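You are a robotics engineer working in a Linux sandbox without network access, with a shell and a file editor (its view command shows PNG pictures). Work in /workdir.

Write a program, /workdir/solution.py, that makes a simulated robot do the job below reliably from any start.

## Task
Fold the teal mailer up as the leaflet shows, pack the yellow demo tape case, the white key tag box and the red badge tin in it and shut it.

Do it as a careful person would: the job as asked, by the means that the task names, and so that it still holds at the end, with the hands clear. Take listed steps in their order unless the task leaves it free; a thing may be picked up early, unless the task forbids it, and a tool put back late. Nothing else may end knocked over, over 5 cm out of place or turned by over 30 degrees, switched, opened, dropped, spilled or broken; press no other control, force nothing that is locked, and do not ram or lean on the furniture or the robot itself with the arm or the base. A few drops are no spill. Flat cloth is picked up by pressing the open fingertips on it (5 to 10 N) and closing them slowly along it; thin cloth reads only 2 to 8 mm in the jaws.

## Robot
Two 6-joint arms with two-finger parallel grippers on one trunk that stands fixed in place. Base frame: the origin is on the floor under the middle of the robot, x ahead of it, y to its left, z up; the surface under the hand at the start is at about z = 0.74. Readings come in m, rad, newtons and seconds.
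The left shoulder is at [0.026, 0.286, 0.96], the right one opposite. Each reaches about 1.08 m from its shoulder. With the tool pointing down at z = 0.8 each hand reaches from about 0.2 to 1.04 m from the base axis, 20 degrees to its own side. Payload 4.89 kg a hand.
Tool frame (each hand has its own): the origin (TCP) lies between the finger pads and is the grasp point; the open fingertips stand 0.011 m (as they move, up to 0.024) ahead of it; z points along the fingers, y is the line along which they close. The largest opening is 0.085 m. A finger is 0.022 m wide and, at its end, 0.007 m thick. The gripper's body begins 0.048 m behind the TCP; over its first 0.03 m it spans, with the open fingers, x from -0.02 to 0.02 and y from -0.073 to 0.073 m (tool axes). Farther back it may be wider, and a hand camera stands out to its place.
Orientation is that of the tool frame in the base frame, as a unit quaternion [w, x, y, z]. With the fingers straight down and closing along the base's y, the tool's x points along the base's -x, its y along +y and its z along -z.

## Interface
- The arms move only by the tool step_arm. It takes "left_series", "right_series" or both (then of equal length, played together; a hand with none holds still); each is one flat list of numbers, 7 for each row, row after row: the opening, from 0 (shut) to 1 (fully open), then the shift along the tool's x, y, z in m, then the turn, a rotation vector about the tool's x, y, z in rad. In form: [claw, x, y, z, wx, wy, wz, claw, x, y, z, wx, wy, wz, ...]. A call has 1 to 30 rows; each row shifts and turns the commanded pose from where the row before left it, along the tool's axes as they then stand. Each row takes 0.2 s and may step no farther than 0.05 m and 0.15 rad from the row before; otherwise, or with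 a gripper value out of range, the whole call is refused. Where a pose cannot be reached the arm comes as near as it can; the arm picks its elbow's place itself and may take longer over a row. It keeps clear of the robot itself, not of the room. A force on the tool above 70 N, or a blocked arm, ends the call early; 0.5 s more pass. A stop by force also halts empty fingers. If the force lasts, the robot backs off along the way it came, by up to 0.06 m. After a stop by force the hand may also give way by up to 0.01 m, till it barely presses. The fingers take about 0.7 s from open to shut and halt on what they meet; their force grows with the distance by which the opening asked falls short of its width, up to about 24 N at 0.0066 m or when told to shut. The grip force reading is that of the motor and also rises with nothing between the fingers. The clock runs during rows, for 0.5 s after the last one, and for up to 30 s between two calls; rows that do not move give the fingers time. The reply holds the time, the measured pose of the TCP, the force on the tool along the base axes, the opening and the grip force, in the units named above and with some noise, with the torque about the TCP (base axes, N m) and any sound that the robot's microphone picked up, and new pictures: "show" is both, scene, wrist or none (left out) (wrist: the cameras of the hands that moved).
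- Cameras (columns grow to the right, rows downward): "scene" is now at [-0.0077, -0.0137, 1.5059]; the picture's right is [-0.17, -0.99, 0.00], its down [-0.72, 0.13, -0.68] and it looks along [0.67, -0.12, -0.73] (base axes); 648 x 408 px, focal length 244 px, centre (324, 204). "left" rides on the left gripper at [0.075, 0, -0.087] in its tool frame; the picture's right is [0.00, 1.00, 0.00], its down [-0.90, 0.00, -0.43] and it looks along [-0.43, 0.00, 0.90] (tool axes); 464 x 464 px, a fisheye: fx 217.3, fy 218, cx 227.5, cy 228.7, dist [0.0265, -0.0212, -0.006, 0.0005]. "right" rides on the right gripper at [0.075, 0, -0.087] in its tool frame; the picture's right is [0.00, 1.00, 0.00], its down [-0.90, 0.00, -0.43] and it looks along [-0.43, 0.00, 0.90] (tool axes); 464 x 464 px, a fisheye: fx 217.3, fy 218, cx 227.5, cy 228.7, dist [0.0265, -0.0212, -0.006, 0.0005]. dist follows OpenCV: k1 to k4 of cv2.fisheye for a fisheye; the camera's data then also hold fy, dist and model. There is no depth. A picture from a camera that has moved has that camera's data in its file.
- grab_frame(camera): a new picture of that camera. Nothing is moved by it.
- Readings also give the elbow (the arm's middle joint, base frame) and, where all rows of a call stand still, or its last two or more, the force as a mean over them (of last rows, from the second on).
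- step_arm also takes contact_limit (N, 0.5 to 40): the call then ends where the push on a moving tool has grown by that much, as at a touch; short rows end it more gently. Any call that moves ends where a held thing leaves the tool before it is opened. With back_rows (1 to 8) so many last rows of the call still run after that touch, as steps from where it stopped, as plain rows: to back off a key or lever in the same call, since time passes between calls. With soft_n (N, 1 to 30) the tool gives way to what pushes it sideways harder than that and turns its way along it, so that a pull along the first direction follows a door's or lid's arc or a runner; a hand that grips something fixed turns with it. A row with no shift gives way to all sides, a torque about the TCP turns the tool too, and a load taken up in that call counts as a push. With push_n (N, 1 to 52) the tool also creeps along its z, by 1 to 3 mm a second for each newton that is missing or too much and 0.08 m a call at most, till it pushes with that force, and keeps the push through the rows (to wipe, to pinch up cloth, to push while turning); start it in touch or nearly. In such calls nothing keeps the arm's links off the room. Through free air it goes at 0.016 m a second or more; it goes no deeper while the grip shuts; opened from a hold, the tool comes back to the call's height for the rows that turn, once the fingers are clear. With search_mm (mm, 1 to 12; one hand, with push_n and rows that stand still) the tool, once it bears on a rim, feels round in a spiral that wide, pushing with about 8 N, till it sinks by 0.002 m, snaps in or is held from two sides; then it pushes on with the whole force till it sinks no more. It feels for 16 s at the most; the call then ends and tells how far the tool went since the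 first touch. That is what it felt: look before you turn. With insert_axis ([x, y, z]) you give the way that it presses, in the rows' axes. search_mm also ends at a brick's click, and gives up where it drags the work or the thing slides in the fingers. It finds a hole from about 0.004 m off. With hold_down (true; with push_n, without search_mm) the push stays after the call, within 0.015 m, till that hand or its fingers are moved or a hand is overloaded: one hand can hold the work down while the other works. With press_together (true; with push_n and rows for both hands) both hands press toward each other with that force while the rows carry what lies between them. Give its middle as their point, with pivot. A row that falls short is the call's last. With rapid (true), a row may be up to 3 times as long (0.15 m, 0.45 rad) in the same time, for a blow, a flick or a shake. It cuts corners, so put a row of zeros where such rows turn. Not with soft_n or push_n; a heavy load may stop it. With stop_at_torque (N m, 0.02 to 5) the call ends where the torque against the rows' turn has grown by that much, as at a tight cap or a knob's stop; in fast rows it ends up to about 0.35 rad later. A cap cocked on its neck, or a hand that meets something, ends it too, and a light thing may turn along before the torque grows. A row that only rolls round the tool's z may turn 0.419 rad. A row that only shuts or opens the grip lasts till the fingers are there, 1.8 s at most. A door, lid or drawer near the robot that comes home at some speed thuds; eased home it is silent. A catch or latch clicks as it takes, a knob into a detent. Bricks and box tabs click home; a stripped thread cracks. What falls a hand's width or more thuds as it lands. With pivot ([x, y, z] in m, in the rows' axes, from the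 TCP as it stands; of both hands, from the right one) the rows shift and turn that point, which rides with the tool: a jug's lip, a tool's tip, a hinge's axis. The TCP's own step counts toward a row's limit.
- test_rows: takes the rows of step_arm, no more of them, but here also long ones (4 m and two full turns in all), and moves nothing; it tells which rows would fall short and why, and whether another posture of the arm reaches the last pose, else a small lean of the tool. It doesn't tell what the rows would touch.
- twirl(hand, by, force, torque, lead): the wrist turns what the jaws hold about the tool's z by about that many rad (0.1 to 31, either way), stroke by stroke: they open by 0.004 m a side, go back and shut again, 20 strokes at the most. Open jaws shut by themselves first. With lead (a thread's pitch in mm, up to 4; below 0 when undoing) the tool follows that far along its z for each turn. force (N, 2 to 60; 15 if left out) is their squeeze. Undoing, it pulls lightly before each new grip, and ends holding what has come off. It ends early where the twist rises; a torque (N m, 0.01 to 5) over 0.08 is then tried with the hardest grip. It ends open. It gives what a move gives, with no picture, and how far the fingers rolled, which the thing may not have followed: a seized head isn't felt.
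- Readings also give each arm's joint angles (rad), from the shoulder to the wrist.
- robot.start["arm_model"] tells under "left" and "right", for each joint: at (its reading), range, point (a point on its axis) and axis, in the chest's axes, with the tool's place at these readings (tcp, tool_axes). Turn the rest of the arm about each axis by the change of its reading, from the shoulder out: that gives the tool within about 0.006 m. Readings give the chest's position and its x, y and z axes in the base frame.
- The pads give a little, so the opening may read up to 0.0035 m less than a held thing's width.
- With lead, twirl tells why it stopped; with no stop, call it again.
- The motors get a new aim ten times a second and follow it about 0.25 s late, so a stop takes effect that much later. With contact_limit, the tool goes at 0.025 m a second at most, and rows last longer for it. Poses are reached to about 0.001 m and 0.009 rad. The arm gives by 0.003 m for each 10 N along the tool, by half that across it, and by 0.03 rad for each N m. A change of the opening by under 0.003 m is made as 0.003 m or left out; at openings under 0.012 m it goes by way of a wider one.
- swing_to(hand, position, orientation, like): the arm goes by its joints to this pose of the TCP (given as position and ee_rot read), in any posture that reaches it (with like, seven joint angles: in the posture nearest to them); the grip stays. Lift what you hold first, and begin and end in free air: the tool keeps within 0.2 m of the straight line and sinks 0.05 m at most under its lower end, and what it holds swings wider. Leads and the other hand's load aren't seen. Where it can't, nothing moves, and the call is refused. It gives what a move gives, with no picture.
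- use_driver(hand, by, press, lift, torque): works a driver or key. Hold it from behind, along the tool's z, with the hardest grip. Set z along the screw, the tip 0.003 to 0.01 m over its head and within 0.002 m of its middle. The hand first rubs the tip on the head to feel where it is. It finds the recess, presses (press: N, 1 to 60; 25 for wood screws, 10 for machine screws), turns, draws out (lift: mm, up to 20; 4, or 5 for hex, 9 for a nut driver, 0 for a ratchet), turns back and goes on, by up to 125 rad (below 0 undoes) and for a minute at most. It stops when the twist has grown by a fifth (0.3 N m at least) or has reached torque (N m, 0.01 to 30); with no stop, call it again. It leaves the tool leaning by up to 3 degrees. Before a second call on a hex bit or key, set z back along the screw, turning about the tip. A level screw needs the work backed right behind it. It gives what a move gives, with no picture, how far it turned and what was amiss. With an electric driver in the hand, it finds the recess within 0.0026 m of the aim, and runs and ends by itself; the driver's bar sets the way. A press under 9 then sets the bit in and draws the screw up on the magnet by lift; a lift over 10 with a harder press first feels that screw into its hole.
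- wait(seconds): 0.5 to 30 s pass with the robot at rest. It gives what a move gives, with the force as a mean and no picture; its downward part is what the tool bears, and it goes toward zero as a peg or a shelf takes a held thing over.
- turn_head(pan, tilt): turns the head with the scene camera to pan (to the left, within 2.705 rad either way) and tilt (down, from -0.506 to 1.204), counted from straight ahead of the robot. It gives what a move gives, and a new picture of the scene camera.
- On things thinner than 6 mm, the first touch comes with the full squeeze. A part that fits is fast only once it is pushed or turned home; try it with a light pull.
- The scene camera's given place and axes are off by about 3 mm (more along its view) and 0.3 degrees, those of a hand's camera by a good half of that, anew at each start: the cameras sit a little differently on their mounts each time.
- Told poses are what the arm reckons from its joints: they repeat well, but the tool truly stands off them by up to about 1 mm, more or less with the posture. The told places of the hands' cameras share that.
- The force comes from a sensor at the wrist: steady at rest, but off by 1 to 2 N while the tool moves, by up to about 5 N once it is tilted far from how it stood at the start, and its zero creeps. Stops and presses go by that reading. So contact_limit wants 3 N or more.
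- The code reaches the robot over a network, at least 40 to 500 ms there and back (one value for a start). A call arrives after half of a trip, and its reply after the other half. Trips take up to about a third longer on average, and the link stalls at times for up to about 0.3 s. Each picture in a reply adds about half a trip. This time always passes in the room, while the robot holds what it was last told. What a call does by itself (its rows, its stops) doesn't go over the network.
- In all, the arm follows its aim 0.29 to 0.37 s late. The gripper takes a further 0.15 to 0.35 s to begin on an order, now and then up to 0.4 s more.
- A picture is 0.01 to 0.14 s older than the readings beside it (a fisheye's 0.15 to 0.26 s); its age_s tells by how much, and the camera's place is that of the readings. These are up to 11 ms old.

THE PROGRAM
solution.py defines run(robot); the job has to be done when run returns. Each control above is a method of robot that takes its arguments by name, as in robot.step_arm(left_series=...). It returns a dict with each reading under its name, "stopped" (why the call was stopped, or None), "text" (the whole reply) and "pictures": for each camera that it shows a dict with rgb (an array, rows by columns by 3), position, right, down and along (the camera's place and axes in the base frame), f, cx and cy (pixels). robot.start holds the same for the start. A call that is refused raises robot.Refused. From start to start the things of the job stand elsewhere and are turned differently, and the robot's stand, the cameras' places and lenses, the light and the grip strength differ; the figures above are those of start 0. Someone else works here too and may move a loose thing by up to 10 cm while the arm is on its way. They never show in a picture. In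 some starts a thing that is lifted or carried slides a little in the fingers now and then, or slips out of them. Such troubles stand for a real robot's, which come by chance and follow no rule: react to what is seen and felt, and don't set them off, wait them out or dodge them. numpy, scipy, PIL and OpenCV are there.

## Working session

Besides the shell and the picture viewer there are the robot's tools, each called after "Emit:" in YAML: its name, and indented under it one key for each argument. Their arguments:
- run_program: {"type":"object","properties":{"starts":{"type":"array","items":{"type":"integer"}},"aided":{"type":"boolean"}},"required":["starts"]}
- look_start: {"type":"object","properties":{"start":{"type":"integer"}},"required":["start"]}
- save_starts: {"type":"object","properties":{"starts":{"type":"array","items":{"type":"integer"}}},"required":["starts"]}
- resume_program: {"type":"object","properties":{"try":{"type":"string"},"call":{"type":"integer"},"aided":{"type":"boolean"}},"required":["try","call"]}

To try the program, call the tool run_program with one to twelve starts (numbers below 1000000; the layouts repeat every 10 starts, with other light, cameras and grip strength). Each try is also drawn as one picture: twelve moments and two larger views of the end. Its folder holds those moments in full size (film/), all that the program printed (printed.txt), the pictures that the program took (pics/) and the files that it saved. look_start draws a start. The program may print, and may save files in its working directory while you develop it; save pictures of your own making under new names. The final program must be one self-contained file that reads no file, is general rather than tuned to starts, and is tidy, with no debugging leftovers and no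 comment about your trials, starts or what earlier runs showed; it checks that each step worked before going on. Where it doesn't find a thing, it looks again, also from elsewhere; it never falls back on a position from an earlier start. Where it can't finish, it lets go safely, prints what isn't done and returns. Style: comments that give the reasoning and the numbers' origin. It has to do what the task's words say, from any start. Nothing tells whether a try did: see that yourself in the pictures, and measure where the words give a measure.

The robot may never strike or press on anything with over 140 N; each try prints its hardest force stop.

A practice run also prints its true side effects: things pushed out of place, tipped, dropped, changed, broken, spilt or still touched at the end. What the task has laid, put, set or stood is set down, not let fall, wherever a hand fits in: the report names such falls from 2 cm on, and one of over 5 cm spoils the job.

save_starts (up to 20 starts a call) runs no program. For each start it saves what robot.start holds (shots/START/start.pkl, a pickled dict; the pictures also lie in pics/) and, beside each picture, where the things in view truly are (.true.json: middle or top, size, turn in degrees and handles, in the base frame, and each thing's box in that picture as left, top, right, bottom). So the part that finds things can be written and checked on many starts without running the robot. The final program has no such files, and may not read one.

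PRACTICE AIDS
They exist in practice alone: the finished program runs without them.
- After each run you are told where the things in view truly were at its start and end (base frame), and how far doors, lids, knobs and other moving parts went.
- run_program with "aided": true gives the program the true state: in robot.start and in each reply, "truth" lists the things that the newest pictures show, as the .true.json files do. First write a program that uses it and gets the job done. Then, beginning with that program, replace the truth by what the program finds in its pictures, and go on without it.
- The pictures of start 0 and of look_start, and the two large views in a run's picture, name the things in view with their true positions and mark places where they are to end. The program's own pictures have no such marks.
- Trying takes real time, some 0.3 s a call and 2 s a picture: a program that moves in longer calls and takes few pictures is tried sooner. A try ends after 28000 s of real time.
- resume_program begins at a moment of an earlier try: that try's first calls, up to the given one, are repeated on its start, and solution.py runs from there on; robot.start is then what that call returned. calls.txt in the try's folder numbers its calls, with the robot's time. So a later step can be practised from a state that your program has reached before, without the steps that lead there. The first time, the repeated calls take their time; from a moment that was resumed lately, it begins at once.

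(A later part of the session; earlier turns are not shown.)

Emit:
run_program:
  starts: [57,58,59,60,61]
  aided: true

```text
start 57: the program ran to its end; ended at 939 s after 403 calls; force stops 0; side effects: none; picture: runs/070_start57/film.png
truly, at the start (base frame, m): teal mailer middle [0.726, -0.141, 0.741], turned -103.0 degrees; yellow demo tape case middle [0.89, 0.175, 0.783], turned -90.0 degrees; teal mailer inside top [0.73, -0.142, 0.743], turned -103.0 degrees; white key tag box middle [0.68, 0.166, 0.757], turned 101.0 degrees; red badge tin middle [0.81, 0.175, 0.758], turned -90.0 degrees; teal mailer right front ear middle [0.609, -0.234, 0.741], turned to -0.0 degrees (shut 90.0, open 0.0); teal mailer right outer wall middle [0.697, -0.267, 0.741], turned to -0.0 degrees (shut 90.0, open 0.0); teal mailer right wall top middle [0.688, -0.305, 0.741], turned to 0.0 degrees (shut 90.0, open 0.0); teal mailer front wall middle [0.634, -0.12, 0.741], turned to 0.0 degrees (shut 90.0, open 0.0); teal mailer right inner wall middle [0.68, -0.342, 0.741], turned to 0.0 degrees (shut 90.0, open 0.0); teal mailer right back ear middle [0.791, -0.276, 0.741], turned to 0.0 degrees (shut 90.0, open 0.0); teal mailer back wall middle [0.818, -0.163, 0.741], turned to -0.0 degrees (shut 90.0, open 0.0); teal mailer left front ear middle [0.661, -0.007, 0.741], turned to -0.0 degrees (shut 90.0, open 0.0); order board middle [0.8, 0.175, 0.744], turned -90.0 degrees; teal mailer left outer wall middle [0.755, -0.016, 0.741], turned to -0.0 degrees (shut 90.0, open 0.0); teal mailer right lid wing middle [0.884, -0.289, 0.741], turned to 0.0 degrees (shut 90.0, open 0.0)
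truly, at the end (base frame, m): teal mailer left wall top middle [0.698, -0.096, 0.812], turned to 91.5 degrees (shut 90.0, open 0.0); teal mailer right wall top middle [0.708, -0.277, 0.812], turned to 92.3 degrees (shut 90.0, open 0.0); teal mailer left outer wall middle [0.698, -0.093, 0.777], turned to 89.6 degrees (shut 90.0, open 0.0); teal mailer left lid wing middle [0.699, -0.104, 0.787], turned to 89.1 degrees (shut 90.0, open 0.0); teal mailer right outer wall middle [0.708, -0.28, 0.777], turned to 89.6 degrees (shut 90.0, open 0.0); teal mailer right lid wing middle [0.708, -0.268, 0.787], turned to 89.6 degrees (shut 90.0, open 0.0); order board middle [0.8, 0.175, 0.744], turned -90.0 degrees; teal mailer lid middle [0.704, -0.186, 0.813], turned to 88.9 degrees (shut 90.0, open 0.0); teal mailer back wall middle [0.762, -0.183, 0.777], turned to 90.4 degrees (shut 90.0, open 0.0); teal mailer tuck flap middle [0.647, -0.19, 0.782], turned to 90.7 degrees (shut 90.0, open 0.0); teal mailer front wall middle [0.644, -0.19, 0.777], turned to 89.7 degrees (shut 90.0, open 0.0); yellow patch plug middle [0.912, 0.278, 0.754], turned -90.0 degrees; blue t-shirt middle [1.027, -0.573, 0.774], its own corners (two of the hem, then the upper outer ends) [[1.027, -0.642, 0.742], [1.027, -0.586, 0.741], [1.121, -0.546, 0.741], [0.945, -0.633, 0.745]], the middle of its top edge [1.032, -0.482, 0.741], 21% lying open; green patch plug middle [0.912, 0.318, 0.754], turned -90.0 degrees; red patch plug middle [0.912, 0.358, 0.754], turned -90.0 degrees; yellow patch lead middle [1.045, 0.278, 0.752]
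truly, parts that move: teal mailer right front ear turns from 90 (shut) to 0 (open) degrees: -0 at the start, -22.1 to 164.2 on the way, 89.5 at the end; teal mailer right outer wall turns from 90 (shut) to 0 (open) degrees: -0 at the start, -0 to 90.3 on the way, 89.6 at the end; teal mailer right wall top turns from 90 (shut) to 0 (open) degrees: 0 at the start, -1.2 to 99.5 on the way, 92.3 at the end; teal mailer front wall turns from 90 (shut) to 0 (open) degrees: 0 at the start, -2.4 to 146.1 on the way, 89.7 at the end; teal mailer right inner wall turns from 90 (shut) to 0 (open) degrees: 0 at the start, 0 to 109.2 on the way, 87.1 at the end; teal mailer right back ear turns from 90 (shut) to 0 (open) degrees: 0 at the start, -76.8 to 148.4 on the way, 89.5 at the end; teal mailer back wall turns from 90 (shut) to 0 (open) degrees: -0 at the start, -1.4 to 162 on the way, 90.4 at the end; teal mailer left front ear turns from 90 (shut) to 0 (open) degrees: -0 at the start, -22.1 to 168.2 on the way, 90 at the end
The mailer is folded, packed and shut.

start 58: the program ran to its end; ended at 775 s after 401 calls; force stops 0; side effects: none; picture: runs/070_start58/film.png
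truly, at the start (base frame, m): teal mailer middle [0.663, -0.054, 0.741], turned -106.0 degrees; yellow demo tape case middle [0.79, 0.275, 0.783], turned -90.0 degrees; teal mailer inside top [0.667, -0.055, 0.743], turned -106.0 degrees; white key tag box middle [0.599, 0.318, 0.757], turned -57.0 degrees; red badge tin middle [0.71, 0.275, 0.758], turned -90.0 degrees; teal mailer right outer wall middle [0.627, -0.178, 0.741], turned to -0.0 degrees (shut 90.0, open 0.0); teal mailer right front ear middle [0.541, -0.139, 0.741], turned to -0.0 degrees (shut 90.0, open 0.0); teal mailer right wall top middle [0.617, -0.215, 0.741], turned to 0.0 degrees (shut 90.0, open 0.0); teal mailer right inner wall middle [0.606, -0.252, 0.741], turned to 0.0 degrees (shut 90.0, open 0.0); teal mailer right back ear middle [0.72, -0.191, 0.741], turned to 0.0 degrees (shut 90.0, open 0.0); teal mailer front wall middle [0.573, -0.027, 0.741], turned to 0.0 degrees (shut 90.0, open 0.0); order board middle [0.7, 0.275, 0.744], turned -90.0 degrees; teal mailer back wall middle [0.754, -0.08, 0.741], turned to -0.0 degrees (shut 90.0, open 0.0); teal mailer right lid wing middle [0.813, -0.21, 0.741], turned to 0.0 degrees (shut 90.0, open 0.0); yellow patch plug middle [0.812, 0.378, 0.754], turned -90.0 degrees; green patch plug middle [0.812, 0.418, 0.754], turned -90.0 degrees
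truly, at the end (base frame, m): teal mailer right wall top middle [0.698, -0.166, 0.812], turned to 92.2 degrees (shut 90.0, open 0.0); teal mailer left wall top middle [0.698, 0.015, 0.813], turned to 89.3 degrees (shut 90.0, open 0.0); teal mailer right outer wall middle [0.698, -0.169, 0.777], turned to 89.6 degrees (shut 90.0, open 0.0); teal mailer right lid wing middle [0.699, -0.157, 0.787], turned to 90.7 degrees (shut 90.0, open 0.0); teal mailer left outer wall middle [0.698, 0.018, 0.777], turned to 89.6 degrees (shut 90.0, open 0.0); teal mailer left lid wing middle [0.699, 0.007, 0.787], turned to 89.1 degrees (shut 90.0, open 0.0); order board middle [0.7, 0.275, 0.744], turned -90.0 degrees; teal mailer lid middle [0.699, -0.076, 0.813], turned to 88.7 degrees (shut 90.0, open 0.0); teal mailer back wall middle [0.757, -0.076, 0.777], turned to 90.6 degrees (shut 90.0, open 0.0); teal mailer tuck flap middle [0.642, -0.076, 0.782], turned to 90.9 degrees (shut 90.0, open 0.0); blue t-shirt middle [0.927, -0.473, 0.774], its own corners (two of the hem, then the upper outer ends) [[0.927, -0.542, 0.742], [0.927, -0.486, 0.741], [1.021, -0.446, 0.741], [0.845, -0.533, 0.745]], the middle of its top edge [0.932, -0.382, 0.741], 21% lying open; yellow patch plug middle [0.812, 0.378, 0.754], turned -90.0 degrees; teal mailer front wall middle [0.639, -0.076, 0.777], turned to 89.5 degrees (shut 90.0, open 0.0); green patch plug middle [0.812, 0.418, 0.754], turned -90.0 degrees; yellow patch lead middle [0.945, 0.378, 0.752]; red patch plug middle [0.812, 0.458, 0.754], turned -90.0 degrees
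truly, parts that move: teal mailer right outer wall turns from 90 (shut) to 0 (open) degrees: -0 at the start, -0 to 90.3 on the way, 89.6 at the end; teal mailer right front ear turns from 90 (shut) to 0 (open) degrees: -0 at the start, -24.5 to 163.3 on the way, 89.5 at the end; teal mailer right wall top turns from 90 (shut) to 0 (open) degrees: 0 at the start, -1.2 to 99.6 on the way, 92.2 at the end; teal mailer right inner wall turns from 90 (shut) to 0 (open) degrees: 0 at the start, 0 to 109.3 on the way, 87.2 at the end; teal mailer right back ear turns from 90 (shut) to 0 (open) degrees: 0 at the start, -75.3 to 150.6 on the way, 89.5 at the end; teal mailer front wall turns from 90 (shut) to 0 (open) degrees: 0 at the start, -2.5 to 147 on the way, 89.5 at the end; teal mailer back wall turns from 90 (shut) to 0 (open) degrees: -0 at the start, -1.2 to 161.6 on the way, 90.6 at the end; teal mailer right lid wing turns from 90 (shut) to 0 (open) degrees: 0 at the start, 0 to 155 on the way, 90.7 at the end
The mailer is folded, packed and shut.

start 59: the program ran to its end; ended at 1007 s after 425 calls; force stops 0; side effects: none; picture: runs/070_start59/film.png
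truly, at the start (base frame, m): teal mailer middle [0.707, -0.2, 0.741], turned -78.0 degrees; yellow demo tape case middle [0.875, 0.123, 0.783], turned -89.0 degrees; teal mailer inside top [0.711, -0.199, 0.743], turned -78.0 degrees; white key tag box middle [0.69, 0.075, 0.757], turned 152.0 degrees; red badge tin middle [0.795, 0.121, 0.758], turned -89.0 degrees; teal mailer front wall middle [0.615, -0.219, 0.741], turned to -0.0 degrees (shut 90.0, open 0.0); teal mailer left front ear middle [0.592, -0.104, 0.741], turned to -0.0 degrees (shut 90.0, open 0.0); teal mailer right front ear middle [0.639, -0.333, 0.741], turned to -0.0 degrees (shut 90.0, open 0.0); teal mailer left outer wall middle [0.681, -0.074, 0.741], turned to -0.0 degrees (shut 90.0, open 0.0); teal mailer left wall top middle [0.673, -0.035, 0.741], turned to 0.0 degrees (shut 90.0, open 0.0); teal mailer right outer wall middle [0.733, -0.326, 0.741], turned to -0.0 degrees (shut 90.0, open 0.0); teal mailer left inner wall middle [0.666, 0.002, 0.741], turned to 0.0 degrees (shut 90.0, open 0.0); teal mailer right wall top middle [0.74, -0.364, 0.741], turned to 0.0 degrees (shut 90.0, open 0.0); teal mailer back wall middle [0.8, -0.181, 0.741], turned to -0.0 degrees (shut 90.0, open 0.0); teal mailer left back ear middle [0.775, -0.067, 0.741], turned to 0.0 degrees (shut 90.0, open 0.0); teal mailer right inner wall middle [0.748, -0.402, 0.741], turned to 0.0 degrees (shut 90.0, open 0.0)
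truly, at the end (base frame, m): teal mailer left wall top middle [0.712, -0.113, 0.812], turned to 91.7 degrees (shut 90.0, open 0.0); teal mailer right wall top middle [0.709, -0.293, 0.812], turned to 91.6 degrees (shut 90.0, open 0.0); teal mailer left outer wall middle [0.712, -0.109, 0.777], turned to 89.6 degrees (shut 90.0, open 0.0); teal mailer right outer wall middle [0.709, -0.296, 0.777], turned to 89.6 degrees (shut 90.0, open 0.0); teal mailer left lid wing middle [0.712, -0.12, 0.787], turned to 89.3 degrees (shut 90.0, open 0.0); teal mailer right lid wing middle [0.71, -0.285, 0.787], turned to 89.9 degrees (shut 90.0, open 0.0); order board middle [0.785, 0.121, 0.744], turned -89.0 degrees; teal mailer lid middle [0.711, -0.203, 0.813], turned to 88.7 degrees (shut 90.0, open 0.0); teal mailer back wall middle [0.769, -0.204, 0.777], turned to 90.6 degrees (shut 90.0, open 0.0); teal mailer tuck flap middle [0.654, -0.202, 0.782], turned to 90.9 degrees (shut 90.0, open 0.0); teal mailer front wall middle [0.651, -0.202, 0.777], turned to 89.5 degrees (shut 90.0, open 0.0); yellow patch plug middle [0.912, 0.228, 0.754], turned -90.0 degrees; green patch plug middle [0.912, 0.268, 0.754], turned -90.0 degrees; blue t-shirt middle [1.027, -0.623, 0.774], its own corners (two of the hem, then the upper outer ends) [[1.027, -0.692, 0.742], [1.027, -0.636, 0.741], [1.121, -0.596, 0.741], [0.945, -0.683, 0.745]], the middle of its top edge [1.032, -0.532, 0.741], 21% lying open; red patch plug middle [0.912, 0.308, 0.754], turned -90.0 degrees; yellow patch lead middle [1.045, 0.228, 0.752]
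truly, parts that move: teal mailer front wall turns from 90 (shut) to 0 (open) degrees: -0 at the start, -2.1 to 147 on the way, 89.5 at the end; teal mailer left front ear turns from 90 (shut) to 0 (open) degrees: -0 at the start, -24.6 to 164.9 on the way, 89.8 at the end; teal mailer right front ear turns from 90 (shut) to 0 (open) degrees: -0 at the start, -24.6 to 166.4 on the way, 89.5 at the end; teal mailer left outer wall turns from 90 (shut) to 0 (open) degrees: -0 at the start, -0 to 90.3 on the way, 89.6 at the end; teal mailer left wall top turns from 90 (shut) to 0 (open) degrees: 0 at the start, -0.8 to 99.7 on the way, 91.7 at the end; teal mailer right outer wall turns from 90 (shut) to 0 (open) degrees: -0 at the start, -0 to 90.3 on the way, 89.6 at the end; teal mailer left inner wall turns from 90 (shut) to 0 (open) degrees: 0 at the start, 0 to 107.3 on the way, 87.7 at the end; teal mailer right wall top turns from 90 (shut) to 0 (open) degrees: 0 at the start, -1.2 to 99.1 on the way, 91.6 at the end
The mailer is folded, packed and shut.

start 60: the program ran to its end; ended at 874 s after 449 calls; force stops 0; side effects: none; picture: runs/070_start60/film.png
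truly, at the start (base frame, m): teal mailer middle [0.67, -0.254, 0.741], turned -77.0 degrees; yellow demo tape case middle [0.84, 0.075, 0.783], turned -90.0 degrees; teal mailer inside top [0.674, -0.253, 0.743], turned -77.0 degrees; white key tag box middle [0.648, 0.111, 0.757], turned -27.0 degrees; red badge tin middle [0.76, 0.075, 0.758], turned -90.0 degrees; teal mailer right front ear middle [0.605, -0.388, 0.741], turned to -0.0 degrees (shut 90.0, open 0.0); teal mailer front wall middle [0.578, -0.275, 0.741], turned to 0.0 degrees (shut 90.0, open 0.0); teal mailer right outer wall middle [0.699, -0.38, 0.741], turned to -0.0 degrees (shut 90.0, open 0.0); teal mailer right wall top middle [0.707, -0.418, 0.741], turned to 0.0 degrees (shut 90.0, open 0.0); order board middle [0.75, 0.075, 0.744], turned -90.0 degrees; teal mailer right inner wall middle [0.716, -0.455, 0.741], turned to 0.0 degrees (shut 90.0, open 0.0); teal mailer left inner wall middle [0.624, -0.053, 0.741], turned to 0.0 degrees (shut 90.0, open 0.0); teal mailer left wall top middle [0.633, -0.09, 0.741], turned to 0.0 degrees (shut 90.0, open 0.0); teal mailer left front ear middle [0.553, -0.161, 0.741], turned to -0.0 degrees (shut 90.0, open 0.0); teal mailer right back ear middle [0.787, -0.347, 0.741], turned to 0.0 degrees (shut 90.0, open 0.0); teal mailer back wall middle [0.762, -0.233, 0.741], turned to -0.0 degrees (shut 90.0, open 0.0)
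truly, at the end (base frame, m): teal mailer right wall top middle [0.694, -0.291, 0.812], turned to 90.4 degrees (shut 90.0, open 0.0); teal mailer left wall top middle [0.694, -0.111, 0.812], turned to 91.4 degrees (shut 90.0, open 0.0); order board middle [0.75, 0.075, 0.744], turned -90.0 degrees; teal mailer right outer wall middle [0.694, -0.295, 0.777], turned to 89.6 degrees (shut 90.0, open 0.0); teal mailer right lid wing middle [0.694, -0.284, 0.787], turned to 89.1 degrees (shut 90.0, open 0.0); teal mailer left outer wall middle [0.694, -0.108, 0.777], turned to 89.6 degrees (shut 90.0, open 0.0); teal mailer left lid wing middle [0.694, -0.119, 0.787], turned to 89.2 degrees (shut 90.0, open 0.0); yellow patch plug middle [0.862, 0.178, 0.754], turned -90.0 degrees; teal mailer lid middle [0.694, -0.201, 0.813], turned to 88.5 degrees (shut 90.0, open 0.0); teal mailer back wall middle [0.752, -0.201, 0.777], turned to 90.8 degrees (shut 90.0, open 0.0); green patch plug middle [0.862, 0.218, 0.754], turned -90.0 degrees; teal mailer tuck flap middle [0.637, -0.201, 0.782], turned to 91.1 degrees (shut 90.0, open 0.0); teal mailer front wall middle [0.634, -0.201, 0.777], turned to 89.5 degrees (shut 90.0, open 0.0); red patch plug middle [0.862, 0.258, 0.754], turned -90.0 degrees; yellow patch lead middle [0.995, 0.178, 0.752]; blue patch plug middle [0.862, 0.298, 0.754], turned -90.0 degrees
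truly, parts that move: teal mailer right front ear turns from 90 (shut) to 0 (open) degrees: -0 at the start, -19.6 to 164.8 on the way, 89.5 at the end; teal mailer front wall turns from 90 (shut) to 0 (open) degrees: 0 at the start, -2.4 to 145.1 on the way, 89.5 at the end; teal mailer right outer wall turns from 90 (shut) to 0 (open) degrees: -0 at the start, -0 to 90.3 on the way, 89.6 at the end; teal mailer right wall top turns from 90 (shut) to 0 (open) degrees: 0 at the start, -1.1 to 98.4 on the way, 90.4 at the end; teal mailer right inner wall turns from 90 (shut) to 0 (open) degrees: 0 at the start, 0 to 110.1 on the way, 89 at the end; teal mailer left inner wall turns from 90 (shut) to 0 (open) degrees: 0 at the start, 0 to 109.6 on the way, 88.1 at the end; teal mailer left wall top turns from 90 (shut) to 0 (open) degrees: 0 at the start, -0.9 to 99.7 on the way, 91.4 at the end; teal mailer left front ear turns from 90 (shut) to 0 (open) degrees: -0 at the start, -19.6 to 166.5 on the way, 90 at the end
The mailer is folded, packed and shut.

start 61: the program ran to its end; ended at 827 s after 409 calls; force stops 0; side effects: none; picture: runs/070_start61/film.png
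truly, at the start (base frame, m): teal mailer middle [0.788, -0.257, 0.741], turned -115.0 degrees; yellow demo tape case middle [0.89, 0.075, 0.783], turned -90.0 degrees; teal mailer inside top [0.792, -0.258, 0.743], turned -115.0 degrees; white key tag box middle [0.707, 0.029, 0.757], turned 59.0 degrees; red badge tin middle [0.81, 0.075, 0.758], turned -90.0 degrees; teal mailer right front ear middle [0.655, -0.324, 0.741], turned to -0.0 degrees (shut 90.0, open 0.0); teal mailer front wall middle [0.702, -0.218, 0.741], turned to 0.0 degrees (shut 90.0, open 0.0); teal mailer right outer wall middle [0.734, -0.374, 0.741], turned to -0.0 degrees (shut 90.0, open 0.0); teal mailer right wall top middle [0.718, -0.41, 0.741], turned to 0.0 degrees (shut 90.0, open 0.0); teal mailer right inner wall middle [0.702, -0.444, 0.741], turned to 0.0 degrees (shut 90.0, open 0.0); teal mailer left front ear middle [0.752, -0.112, 0.741], turned to -0.0 degrees (shut 90.0, open 0.0); teal mailer right back ear middle [0.824, -0.401, 0.741], turned to 0.0 degrees (shut 90.0, open 0.0); teal mailer back wall middle [0.874, -0.296, 0.741], turned to -0.0 degrees (shut 90.0, open 0.0); teal mailer left outer wall middle [0.842, -0.139, 0.741], turned to -0.0 degrees (shut 90.0, open 0.0); order board middle [0.8, 0.075, 0.744], turned -90.0 degrees; teal mailer left back ear middle [0.921, -0.19, 0.741], turned to 0.0 degrees (shut 90.0, open 0.0)
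truly, at the end (base frame, m): teal mailer left wall top middle [0.711, -0.115, 0.812], turned to 91.1 degrees (shut 90.0, open 0.0); teal mailer right wall top middle [0.701, -0.295, 0.812], turned to 90.9 degrees (shut 90.0, open 0.0); order board middle [0.8, 0.075, 0.744], turned -90.0 degrees; teal mailer left outer wall middle [0.711, -0.112, 0.777], turned to 89.6 degrees (shut 90.0, open 0.0); teal mailer left lid wing middle [0.711, -0.123, 0.787], turned to 89.1 degrees (shut 90.0, open 0.0); teal mailer right outer wall middle [0.701, -0.299, 0.777], turned to 89.6 degrees (shut 90.0, open 0.0); teal mailer right lid wing middle [0.702, -0.287, 0.787], turned to 90.3 degrees (shut 90.0, open 0.0); teal mailer lid middle [0.707, -0.205, 0.813], turned to 88.6 degrees (shut 90.0, open 0.0); teal mailer back wall middle [0.764, -0.208, 0.777], turned to 90.6 degrees (shut 90.0, open 0.0); yellow patch plug middle [0.912, 0.178, 0.754], turned -90.0 degrees; teal mailer tuck flap middle [0.65, -0.202, 0.782], turned to 91.0 degrees (shut 90.0, open 0.0); teal mailer front wall middle [0.647, -0.202, 0.777], turned to 89.4 degrees (shut 90.0, open 0.0); green patch plug middle [0.912, 0.218, 0.754], turned -90.0 degrees; red patch plug middle [0.912, 0.258, 0.754], turned -90.0 degrees; yellow patch lead middle [1.045, 0.178, 0.752]; blue patch plug middle [0.912, 0.298, 0.754], turned -90.0 degrees
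truly, parts that move: teal mailer right front ear turns from 90 (shut) to 0 (open) degrees: -0 at the start, -21 to 164.4 on the way, 89.5 at the end; teal mailer front wall turns from 90 (shut) to 0 (open) degrees: 0 at the start, -2.4 to 145.7 on the way, 89.4 at the end; teal mailer right outer wall turns from 90 (shut) to 0 (open) degrees: -0 at the start, -0 to 90.3 on the way, 89.6 at the end; teal mailer right wall top turns from 90 (shut) to 0 (open) degrees: 0 at the start, -1.2 to 99.5 on the way, 90.9 at the end; teal mailer right inner wall turns from 90 (shut) to 0 (open) degrees: 0 at the start, 0 to 110.1 on the way, 88.5 at the end; teal mailer left front ear turns from 90 (shut) to 0 (open) degrees: -0 at the start, -21 to 166.5 on the way, 89.8 at the end; teal mailer right back ear turns from 90 (shut) to 0 (open) degrees: 0 at the start, -77.1 to 149.4 on the way, 89.5 at the end; teal mailer back wall turns from 90 (shut) to 0 (open) degrees: -0 at the start, -1.2 to 162.1 on the way, 90.6 at the end
The mailer is folded, packed and shut.
```

```bash
cd /workdir && ls runs | tail -12 && ls bak | tail -8 && wc -l src/*.py && for r in runs/070_*; do echo == $r; grep -c "^#call" $r/log.txt; grep "EXC\|mailer False\|search\|refine" $r/log.txt | head; cat $r/printed.txt | tail -5; done
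```

```text
064_start55
064_start56
065_start55
066_start55
067_start55
068_start55
069_start55
070_start57
070_start58
070_start59
070_start60
070_start61
src_056
src_057
src_061
src_063
src_070
steps_022.py
steps_031.py
steps_032.py
  169 src/a_model.py
  335 src/b_vision.py
  248 src/c_motion.py
  830 src/d_job.py
  133 src/z_dev.py
 1715 total
== runs/070_start57
0
  V #4 search yellow demo tape case 0.98 err [-5.3 -1.3  0.5  0. ] (109, 17, 69) tilt 0 0.2s
  V #4 search white key tag box 0.79 err [-4.6 -2.6  0.5  0. ] (74, 40, 17) tilt 0 2.7s
  V #4 search red badge tin 0.98 err [-4.4 -1.5  0.  -0. ] (54, 54, 18) tilt 0 0.1s
  V #187 search yellow demo tape case 0.97 err [-4.6  1.   0.5 -1.5] (109, 17, 69) tilt 0 0.2s
  V #194 refine yellow demo tape case 0.99 err [-1.2  3.1  0.5 -1.9] (109, 17, 69) tilt 0 0.1s
  V #219 search yellow demo tape case 0.88 err [-0.2 -2.2 -0.1  1.2] (109, 17, 69) tilt 0 0.2s
  V #229 search white key tag box 1.02 err [-4.  -3.   0.5  0. ] (74, 40, 17) tilt 0 3.0s
  V #236 refine white key tag box 0.99 err [-2.5 -2.7  0.5 -1. ] (74, 40, 17) tilt 0 0.5s
  V #261 search white key tag box 1.28 err [-0.1  3.4 -0.1  0.8] (74, 40, 17) tilt 0 2.6s
  V #271 search red badge tin 0.99 err [-4.8 -1.5  0.  -0. ] (54, 54, 18) tilt 0 0.1s
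The mailer is folded, packed and shut.
== runs/070_start58
0
  V #4 search yellow demo tape case 0.91 err [ 0.2 -0.8  0.5 -1.1] (109, 17, 69) tilt 0 0.2s
  V #4 search white key tag box 0.90 err [ 3.7 -3.3  0.5  0. ] (74, 40, 17) tilt 0 2.6s
  V #4 search red badge tin 0.98 err [ 2.2 -2.3  0.  -0. ] (54, 54, 18) tilt 0 0.1s
  V #187 search yellow demo tape case 0.94 err [ 1.3  0.7  0.5 -0.8] (109, 17, 69) tilt 0 0.2s
  V #194 refine yellow demo tape case 0.99 err [-0.6 -1.5  0.5  0.8] (109, 17, 69) tilt 0 0.1s
  V #219 search yellow demo tape case 0.86 err [-1.3 -5.2  0.2  1.2] (109, 17, 69) tilt 0 0.2s
  V #229 search white key tag box 0.89 err [ 1.1 -1.8  0.5  0. ] (74, 40, 17) tilt 0 2.8s
  V #236 refine white key tag box 0.94 err [ 0.5 -1.   0.5  1. ] (74, 40, 17) tilt 0 0.4s
  V #261 search white key tag box 1.20 err [-2.  -0.6  0.2  0.4] (74, 40, 17) tilt 0 2.6s
  V #271 search red badge tin 0.99 err [ 0.6 -1.3  0.  -0. ] (54, 54, 18) tilt 0 0.1s
The mailer is folded, packed and shut.
== runs/070_start59
0
  V #4 search yellow demo tape case 0.99 err [ 0.4 -0.1  0.5  0.9] (109, 17, 69) tilt 0 0.2s
  V #4 search white key tag box 0.93 err [ 1.1 -0.6  0.5  1. ] (74, 40, 17) tilt 0 2.8s
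  V #4 search red badge tin 0.98 err [ 1.1  0.3  0.  -0. ] (54, 54, 18) tilt 0 0.1s
  V #185 search yellow demo tape case 0.96 err [1.5 0.7 0.5 0.5] (109, 17, 69) tilt 0 0.2s
  V #192 refine yellow demo tape case 0.99 err [1.5 0.7 0.5 0.9] (109, 17, 69) tilt 0 0.1s
  V #217 search yellow demo tape case 0.93 err [ -0.7 -10.4   0.1   1.3] (109, 17, 69) tilt 0 0.2s
  V #227 search white key tag box 1.03 err [ 1.3 -1.3  0.5 -1. ] (74, 40, 17) tilt 0 3.0s
  V #234 refine white key tag box 1.09 err [ 1.6 -0.8  0.5 -1. ] (74, 40, 17) tilt 0 0.5s
  V #259 search white key tag box 1.32 err [ 1.2 -0.2  0.1 -0.2] (74, 40, 17) tilt 0 2.5s
  V #269 search red badge tin 0.99 err [ 1.5  0.4  0.  -0. ] (54, 54, 18) tilt 0 0.1s
The mailer is folded, packed and shut.
== runs/070_start60
0
  V #4 search yellow demo tape case 0.98 err [-1.5 -5.1  0.5 -0.8] (109, 17, 69) tilt 0 0.2s
  V #4 search white key tag box 1.00 err [-0.2 -2.9  0.5  0. ] (74, 40, 17) tilt 0 2.7s
  V #4 search red badge tin 0.98 err [-0.5 -4.2  0.  -0. ] (54, 54, 18) tilt 0 0.1s
  V #187 search yellow demo tape case 0.98 err [ 0.  -0.6  0.5 -0.4] (109, 17, 69) tilt 0 0.2s
  V #194 refine yellow demo tape case 0.99 err [-1.1 -1.   0.5 -0.8] (109, 17, 69) tilt 0 0.1s
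  V #219 search yellow demo tape case 0.90 err [-1.7 -7.9  0.3  1.1] (109, 17, 69) tilt 0 0.2s
  V #229 search white key tag box 1.10 err [-0.7 -3.7  0.5 -2. ] (74, 40, 17) tilt 0 2.9s
  V #236 refine white key tag box 1.11 err [ 1.6 -2.6  0.5  0. ] (74, 40, 17) tilt 0 0.5s
  V #255 search white key tag box 0.89 err [ 1.3 -0.  -6.5 -1. ] (74, 40, 17) tilt 10 3.1s
  V #262 refine white key tag box 0.96 err [ 3.5 -1.3 -6.5 -7. ] (74, 40, 17) tilt 10 0.4s
The mailer is folded, packed and shut.
== runs/070_start61
0
  V #4 search yellow demo tape case 0.98 err [ 1.4 -2.4  0.5  0. ] (109, 17, 69) tilt 0 0.2s
  V #4 search white key tag box 0.81 err [ 1.2 -2.5  0.5  1. ] (74, 40, 17) tilt 0 2.6s
  V #4 search red badge tin 0.97 err [ 2.1 -1.1  0.  -0. ] (54, 54, 18) tilt 0 0.1s
  V #195 search yellow demo tape case 0.97 err [0.7 0.6 0.5 0. ] (109, 17, 69) tilt 0 0.2s
  V #202 refine yellow demo tape case 0.99 err [0.7 1.  0.5 0.4] (109, 17, 69) tilt 0 0.1s
  V #227 search yellow demo tape case 0.96 err [-2.1 -2.9  0.5  0.1] (109, 17, 69) tilt 0 0.2s
  V #237 search white key tag box 0.94 err [ 0.5 -2.7  0.5  1. ] (74, 40, 17) tilt 0 3.1s
  V #244 refine white key tag box 0.82 err [ 1.5 -2.   0.5  1. ] (74, 40, 17) tilt 0 0.5s
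  V #269 search white key tag box 1.20 err [ 0.  -1.1  0.5 -0.1] (74, 40, 17) tilt 0 2.2s
  V #279 search red badge tin 0.99 err [ 0.7 -1.7  0.  -0. ] (54, 54, 18) tilt 0 0.1s
The mailer is folded, packed and shut.
```

```bash
cd /workdir && cat runs/070_start60/log.txt | grep -n "  V \|  S " | cut -c1-220 | sed -n 1,80p; ls runs/070_start60 runs/070_start60/film
```

```text
3:  V #4 blank True match 0.96 seen err [ 2.4 -1.   0.  -0.5] used [ 2.4 -1.   0.  -0.5]  0.4s
4:  V #4 search yellow demo tape case 0.98 err [-1.5 -5.1  0.5 -0.8] (109, 17, 69) tilt 0 0.2s
5:  V #4 search white key tag box 1.00 err [-0.2 -2.9  0.5  0. ] (74, 40, 17) tilt 0 2.7s
6:  V #4 search red badge tin 0.98 err [-0.5 -4.2  0.  -0. ] (54, 54, 18) tilt 0 0.1s
7:  V survey edge [551.6  -0.7 740. ] -90.25 board [752.5  72.8 740. ] -90 true [750.  75. 744.] work [ 588.4 -271.1  740. ]
10:  V #8 blank True match 0.97 seen err [1.9 0.  0.  0.1] used [1.9 0.  0.  0.1]  0.4s
14:  V #14 stayed True match 0.96 seen err [0.9 0.5 0.  0.1] used [1.9 0.  0.  0.1]  0.1s
18:  V #19 blank True match 0.97 seen err [ 2.5 -0.1  0.  -0.1] used [ 2.5 -0.1  0.  -0.1]  0.4s
44:  V #47 mailer True match 0.95 seen err [ 1.5 -0.1  0.   0.4] used [ 1.5 -0.1  0.   0.4] Bwall 100/98.9 0.2s
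63:  V #69 mailer True match 0.95 seen err [2.4 2.  0.  0.1] used [2.4 2.  0.  0.1] Bwall 100/98.4, Fwall 85/85.5 0.3s
64:  S Bwall 98?, Fwall 86?, LBear -42, LFear -8, RBear -42, RFear -8? []
70:  V #75 mailer True match 0.92 seen err [-1.1 -0.   0.   0.1] used [ 2.4 -0.   0.   0.1] Bwall 98/96.5 0.1s
75:  V #82 mailer True match 0.94 seen err [-0.6 -0.   0.   0.1] used [ 2.4 -0.   0.   0.1] RFear 98/97.4, Bwall 93/92.0 0.1s
80:  V #89 mailer True match 0.94 seen err [-0.6 -0.   0.   0.1] used [ 2.4 -0.   0.   0.1] Bwall 89/88.3, RBear 87/86.0 0.1s
85:  V #96 mailer True match 0.96 seen err [ 1.4 -0.   0.  -0.3] used [ 1.4 -0.   0.  -0.3] Bwall 89/88.3 0.1s
90:  V #102 mailer True match 0.95 seen err [ 3.4 -0.   0.  -0.3] used [ 1.4 -0.   0.  -0.3] Bwall 88/87.7 0.0s
95:  V #109 mailer True match 0.96 seen err [ 4.4  0.9  0.  -0.3] used [ 1.4  1.   0.  -0.3] LFear 98/98.5, Bwall 88/87.9 0.1s
100:  V #116 mailer True match 0.96 seen err [ 3.9  0.9  0.  -0.3] used [ 1.4  1.   0.  -0.3] LBear 87/86.7, Bwall 90/89.1 0.1s
101:  S Bwall 89, Fwall 89, LBear 87, LFear 80, RBear 86, RFear 79 []
123:  S Bwall 89, Fwall 90, LBear 90?, LFear 90, Lin 86, Lout 90?, Ltop 93, RBear 86, RFear 79 []
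128:  V #145 mailer True match 0.97 seen err [ 1.  -0.6  0.   0.1] used [ 1.  -0.6  0.   0.1] Bwall 89/88.9, lid 1/0.7 0.2s
133:  V #151 mailer True match 0.95 seen err [-0.5  0.4  0.   0.1] used [1.  0.4 0.  0.1] Bwall 89/89.0, lid 1/0.6 0.1s
152:  S Bwall 89, Fwall 90, LBear 90, LFear 90, Lin 86, Lout 90, Ltop 93, RBear 90?, RFear 90, Rin 87?, Rout 90?, Rtop 92 [('case', [-350.0, 266.0, 43.0], 1, 0), ('box', [-382.0, 73.0, 17.0], 64, 0), ('tin', [-348.0, 186
161:  V #180 mailer True match 0.96 seen err [1.  1.  0.  0.8] used [1.  1.  0.  0.8] Bwall 89/89.3, lid 2/0.5 0.2s
166:  V #187 search yellow demo tape case 0.98 err [ 0.  -0.6  0.5 -0.4] (109, 17, 69) tilt 0 0.2s
168:  V #190 mailer True match 0.97 seen err [1. 2. 0. 0.] used [1.  1.  0.  0.8] Bwall 89/89.3, lid 2/0.5 0.1s
170:  V #194 refine yellow demo tape case 0.99 err [-1.1 -1.   0.5 -0.8] (109, 17, 69) tilt 0 0.1s
179:  V #203 mailer True match 0.97 seen err [1. 2. 0. 0.] used [1.  1.  0.  0.8] Bwall 89/89.3, lid 2/0.5 0.1s
183:  V #207 mailer True match 0.92 seen err [1.5 2.  0.  0. ] used [1.  1.  0.  0.8] Bwall 89/89.3, lid 2/0.5 0.1s
193:  V #219 search yellow demo tape case 0.90 err [-1.7 -7.9  0.3  1.1] (109, 17, 69) tilt 0 0.2s
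195:  V #222 mailer True match 0.92 seen err [0.5 2.  0.  0.2] used [1.  1.  0.  0.8] Bwall 89/89.3, lid 2/0.5 0.1s
196:  S Bwall 89?, Fwall 90?, LBear 90, LFear 90, Lin 86, Lout 90, Ltop 93, RBear 90, RFear 90?, Rin 87?, Rout 90, Rtop 92 [('case', [-1.0, -27.0, 37.0], 0, 0), ('box', [-309.0, -42.0, 17.0], 64, 0), ('tin', [-275.0, 70.
201:  V #229 search white key tag box 1.10 err [-0.7 -3.7  0.5 -2. ] (74, 40, 17) tilt 0 2.9s
203:  V #232 mailer True match 0.97 seen err [0.5 2.  0.  0.2] used [1.  1.  0.  0.8] Bwall 89/89.3, lid 2/0.5 0.1s
205:  V #236 refine white key tag box 1.11 err [ 1.6 -2.6  0.5  0. ] (74, 40, 17) tilt 0 0.5s
214:  V #245 mailer True match 0.97 seen err [ 0.5  3.   0.  -0.4] used [1.  1.  0.  0.8] Bwall 89/89.3, lid 2/0.5 0.1s
221:  V #255 search white key tag box 0.89 err [ 1.3 -0.  -6.5 -1. ] (74, 40, 17) tilt 10 3.1s
223:  V #258 mailer True match 0.97 seen err [ 1.   3.   0.  -0.4] used [1.  1.  0.  0.8] Bwall 89/89.3, lid 2/0.5 0.1s
225:  V #262 refine white key tag box 0.96 err [ 3.5 -1.3 -6.5 -7. ] (74, 40, 17) tilt 10 0.4s
235:  V #276 search white key tag box 0.98 err [ 0.2 -1.2 -6.5 -1. ] (74, 40, 17) tilt 10 2.8s
237:  V #279 mailer True match 0.97 seen err [-0.   1.5  0.  -0.2] used [1.  1.  0.  0.8] Bwall 89/89.3, lid 1/0.5 0.1s
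239:  V #283 refine white key tag box 0.90 err [ 3.  -0.5 -6.5 -6. ] (74, 40, 17) tilt 10 0.4s
249:  V #293 mailer True match 0.97 seen err [ 0.5  1.   0.  -0.2] used [1.  1.  0.  0.8] Bwall 89/89.3, lid 1/0.5 0.1s
253:  V #297 mailer True match 0.93 seen err [-0.   0.5  0.   0. ] used [1.  1.  0.  0.8] Bwall 89/89.3, lid 1/0.5 0.1s
264:  V #309 search white key tag box 1.27 err [-1.   0.2  0.3 -0.2] (74, 40, 17) tilt 0 2.4s
266:  V #312 mailer True match 0.92 seen err [ 0.5  2.   0.  -0.2] used [1.  1.  0.  0.8] Bwall 89/89.3, lid 1/-0.1 0.1s
267:  S Bwall 89?, Fwall 90?, LBear 90, LFear 90, Lin 86, Lout 90, Ltop 93, RBear 90, RFear 90?, Rin 87?, Rout 90, Rtop 92 [('case', [-1.0, -27.0, 37.0], 0, 0), ('box', [1.0, 19.0, 11.0], 4, 0), ('tin', [-275.0, 70.0, 18
272:  V #319 search red badge tin 0.99 err [-0.1 -2.4  0.  -0. ] (54, 54, 18) tilt 0 0.1s
274:  V #322 mailer True match 0.97 seen err [ 1.   2.   0.  -0.4] used [1.  1.  0.  0.8] Bwall 89/89.3, lid 1/-0.1 0.1s
276:  V #326 refine red badge tin 0.99 err [ 0.3 -2.2  0.  -0. ] (54, 54, 18) tilt 0 0.1s
285:  V #335 mailer True match 0.97 seen err [-0.   2.   0.  -0.2] used [1.  1.  0.  0.8] Bwall 89/89.3, lid 1/-0.1 0.1s
289:  V #339 mailer True match 0.94 seen err [ 1.   2.   0.  -0.2] used [1.  1.  0.  0.8] Bwall 89/89.3, lid 1/-0.1 0.1s
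301:  V #351 search red badge tin 0.90 err [  3.3 -10.5 -17.2  -0. ] (54, 54, 18) tilt 0 0.1s
302:  V #351 search red badge tin 1.00 err [ 0.2 -0.3 -0.2 -0. ] (54, 54, 18) tilt 0 0.1s
304:  V #354 mailer True match 0.96 seen err [ 1.   2.   0.  -0.4] used [1.  1.  0.  0.8] Bwall 89/89.3, lid 1/-0.1 0.1s
305:  S Bwall 89?, Fwall 90?, LBear 90, LFear 90, Lin 86, Lout 90, Ltop 93, RBear 90, RFear 90?, Rin 88?, Rout 90, Rtop 92 [('case', [-1.0, -27.0, 37.0], 0, 0), ('box', [1.0, 19.0, 11.0], 4, 0), ('tin', [2.0, 20.0, 29.0]
309:  V #359 mailer True match 0.95 seen err [1.5 1.  0.  0.4] used [1.5 1.  0.  0.4] Bwall 89/89.3, lid 1/-0.1 0.1s
314:  V #365 mailer True match 0.92 seen err [-0.5 -1.   0.  -0.6] used [-0.5  1.   0.  -0.6] Bwall 89/89.4, lid 1/-0.1 0.0s
320:  V #373 mailer True match 0.88 seen err [-0.5  0.5  0.   0.4] used [-0.5  1.   0.   0.4] Lwing 88/89.6, Bwall 89/89.4, lid 1/-1.3 0.1s
325:  V #380 mailer True match 0.95 seen err [0.5 1.  0.  0.8] used [0.5 1.  0.  0.8] Bwall 89/89.4, lid 0/-1.3 0.2s
330:  V #386 mailer True match 0.96 seen err [0.5 1.  0.  0.8] used [0.5 1.  0.  0.8] Bwall 89/89.4, lid 0/-1.3 0.0s
336:  V #394 mailer True match 0.92 seen err [ 0.5  1.5  0.  -0.2] used [ 0.5  1.   0.  -0.2] Rwing 88/89.1, Bwall 89/89.3, lid 0/-1.3 0.2s
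346:  V #406 mailer True match 0.91 seen err [ 0.5 -1.5  0.  -0.2] used [ 0.5  1.   0.  -0.2] flap 41/41.4, Bwall 89/89.5, lid 0/-0.3 0.1s
351:  V #413 mailer True match 0.95 seen err [2.5 1.  0.  0.1] used [2.5 1.  0.  0.1] Bwall 89/89.5, lid 2/-0.3 0.2s
352:  S Bwall 90?, Fwall 90?, LBear 90, LFear 90?, Lin 88, Lwing 89, Lout 90, Ltop 91, RBear 90, RFear 90?, Rin 88, Rwing 89, Rout 90, Rtop 91, flap 41? [('case', [-1.0, -27.0, 37.0], -1, 0), ('box', [1.0, 19.0, 11.0], 4
359:  V #420 mailer True match 0.94 seen err [4.5 1.5 0.  1.2] used [ 2.5 -0.   0.   0.1] Bwall 89/89.5, lid 1/-0.3 0.1s
373:  V #439 mailer True match 0.96 seen err [ 0.5 -2.   0.   0.1] used [ 0.5 -2.   0.   0.1] Bwall 89/91.0, lid 90/83.5 0.2s
380:  V #449 mailer True match 0.96 seen err [ 2.  -1.   0.   0.1] used [ 2.  -1.   0.   0.1] Bwall 89/91.0, lid 96/88.5 0.2s
381:  S Bwall 91?, Fwall 90?, LBear 90, LFear 90?, Lin 88, Lwing 89, Lout 90, Ltop 91, lid 88?, RBear 90, RFear 90?, Rin 89, Rwing 89, Rout 90, Rtop 90, flap 91? [('case', [-1.0, -29.0, 38.0], -1, 0), ('box', [1.0, 18.0,
runs/070_start60:
calls.txt
film
film.png
log.txt
pics
printed.txt
solution.py
state.txt
truth.txt

runs/070_start60/film:
00_0s.png
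01_38s.png
02_77s.png
03_110s.png
04_144s.png
05_217s.png
06_279s.png
07_387s.png
08_480s.png
09_595s.png
10_825s.png
11_874s.png
```

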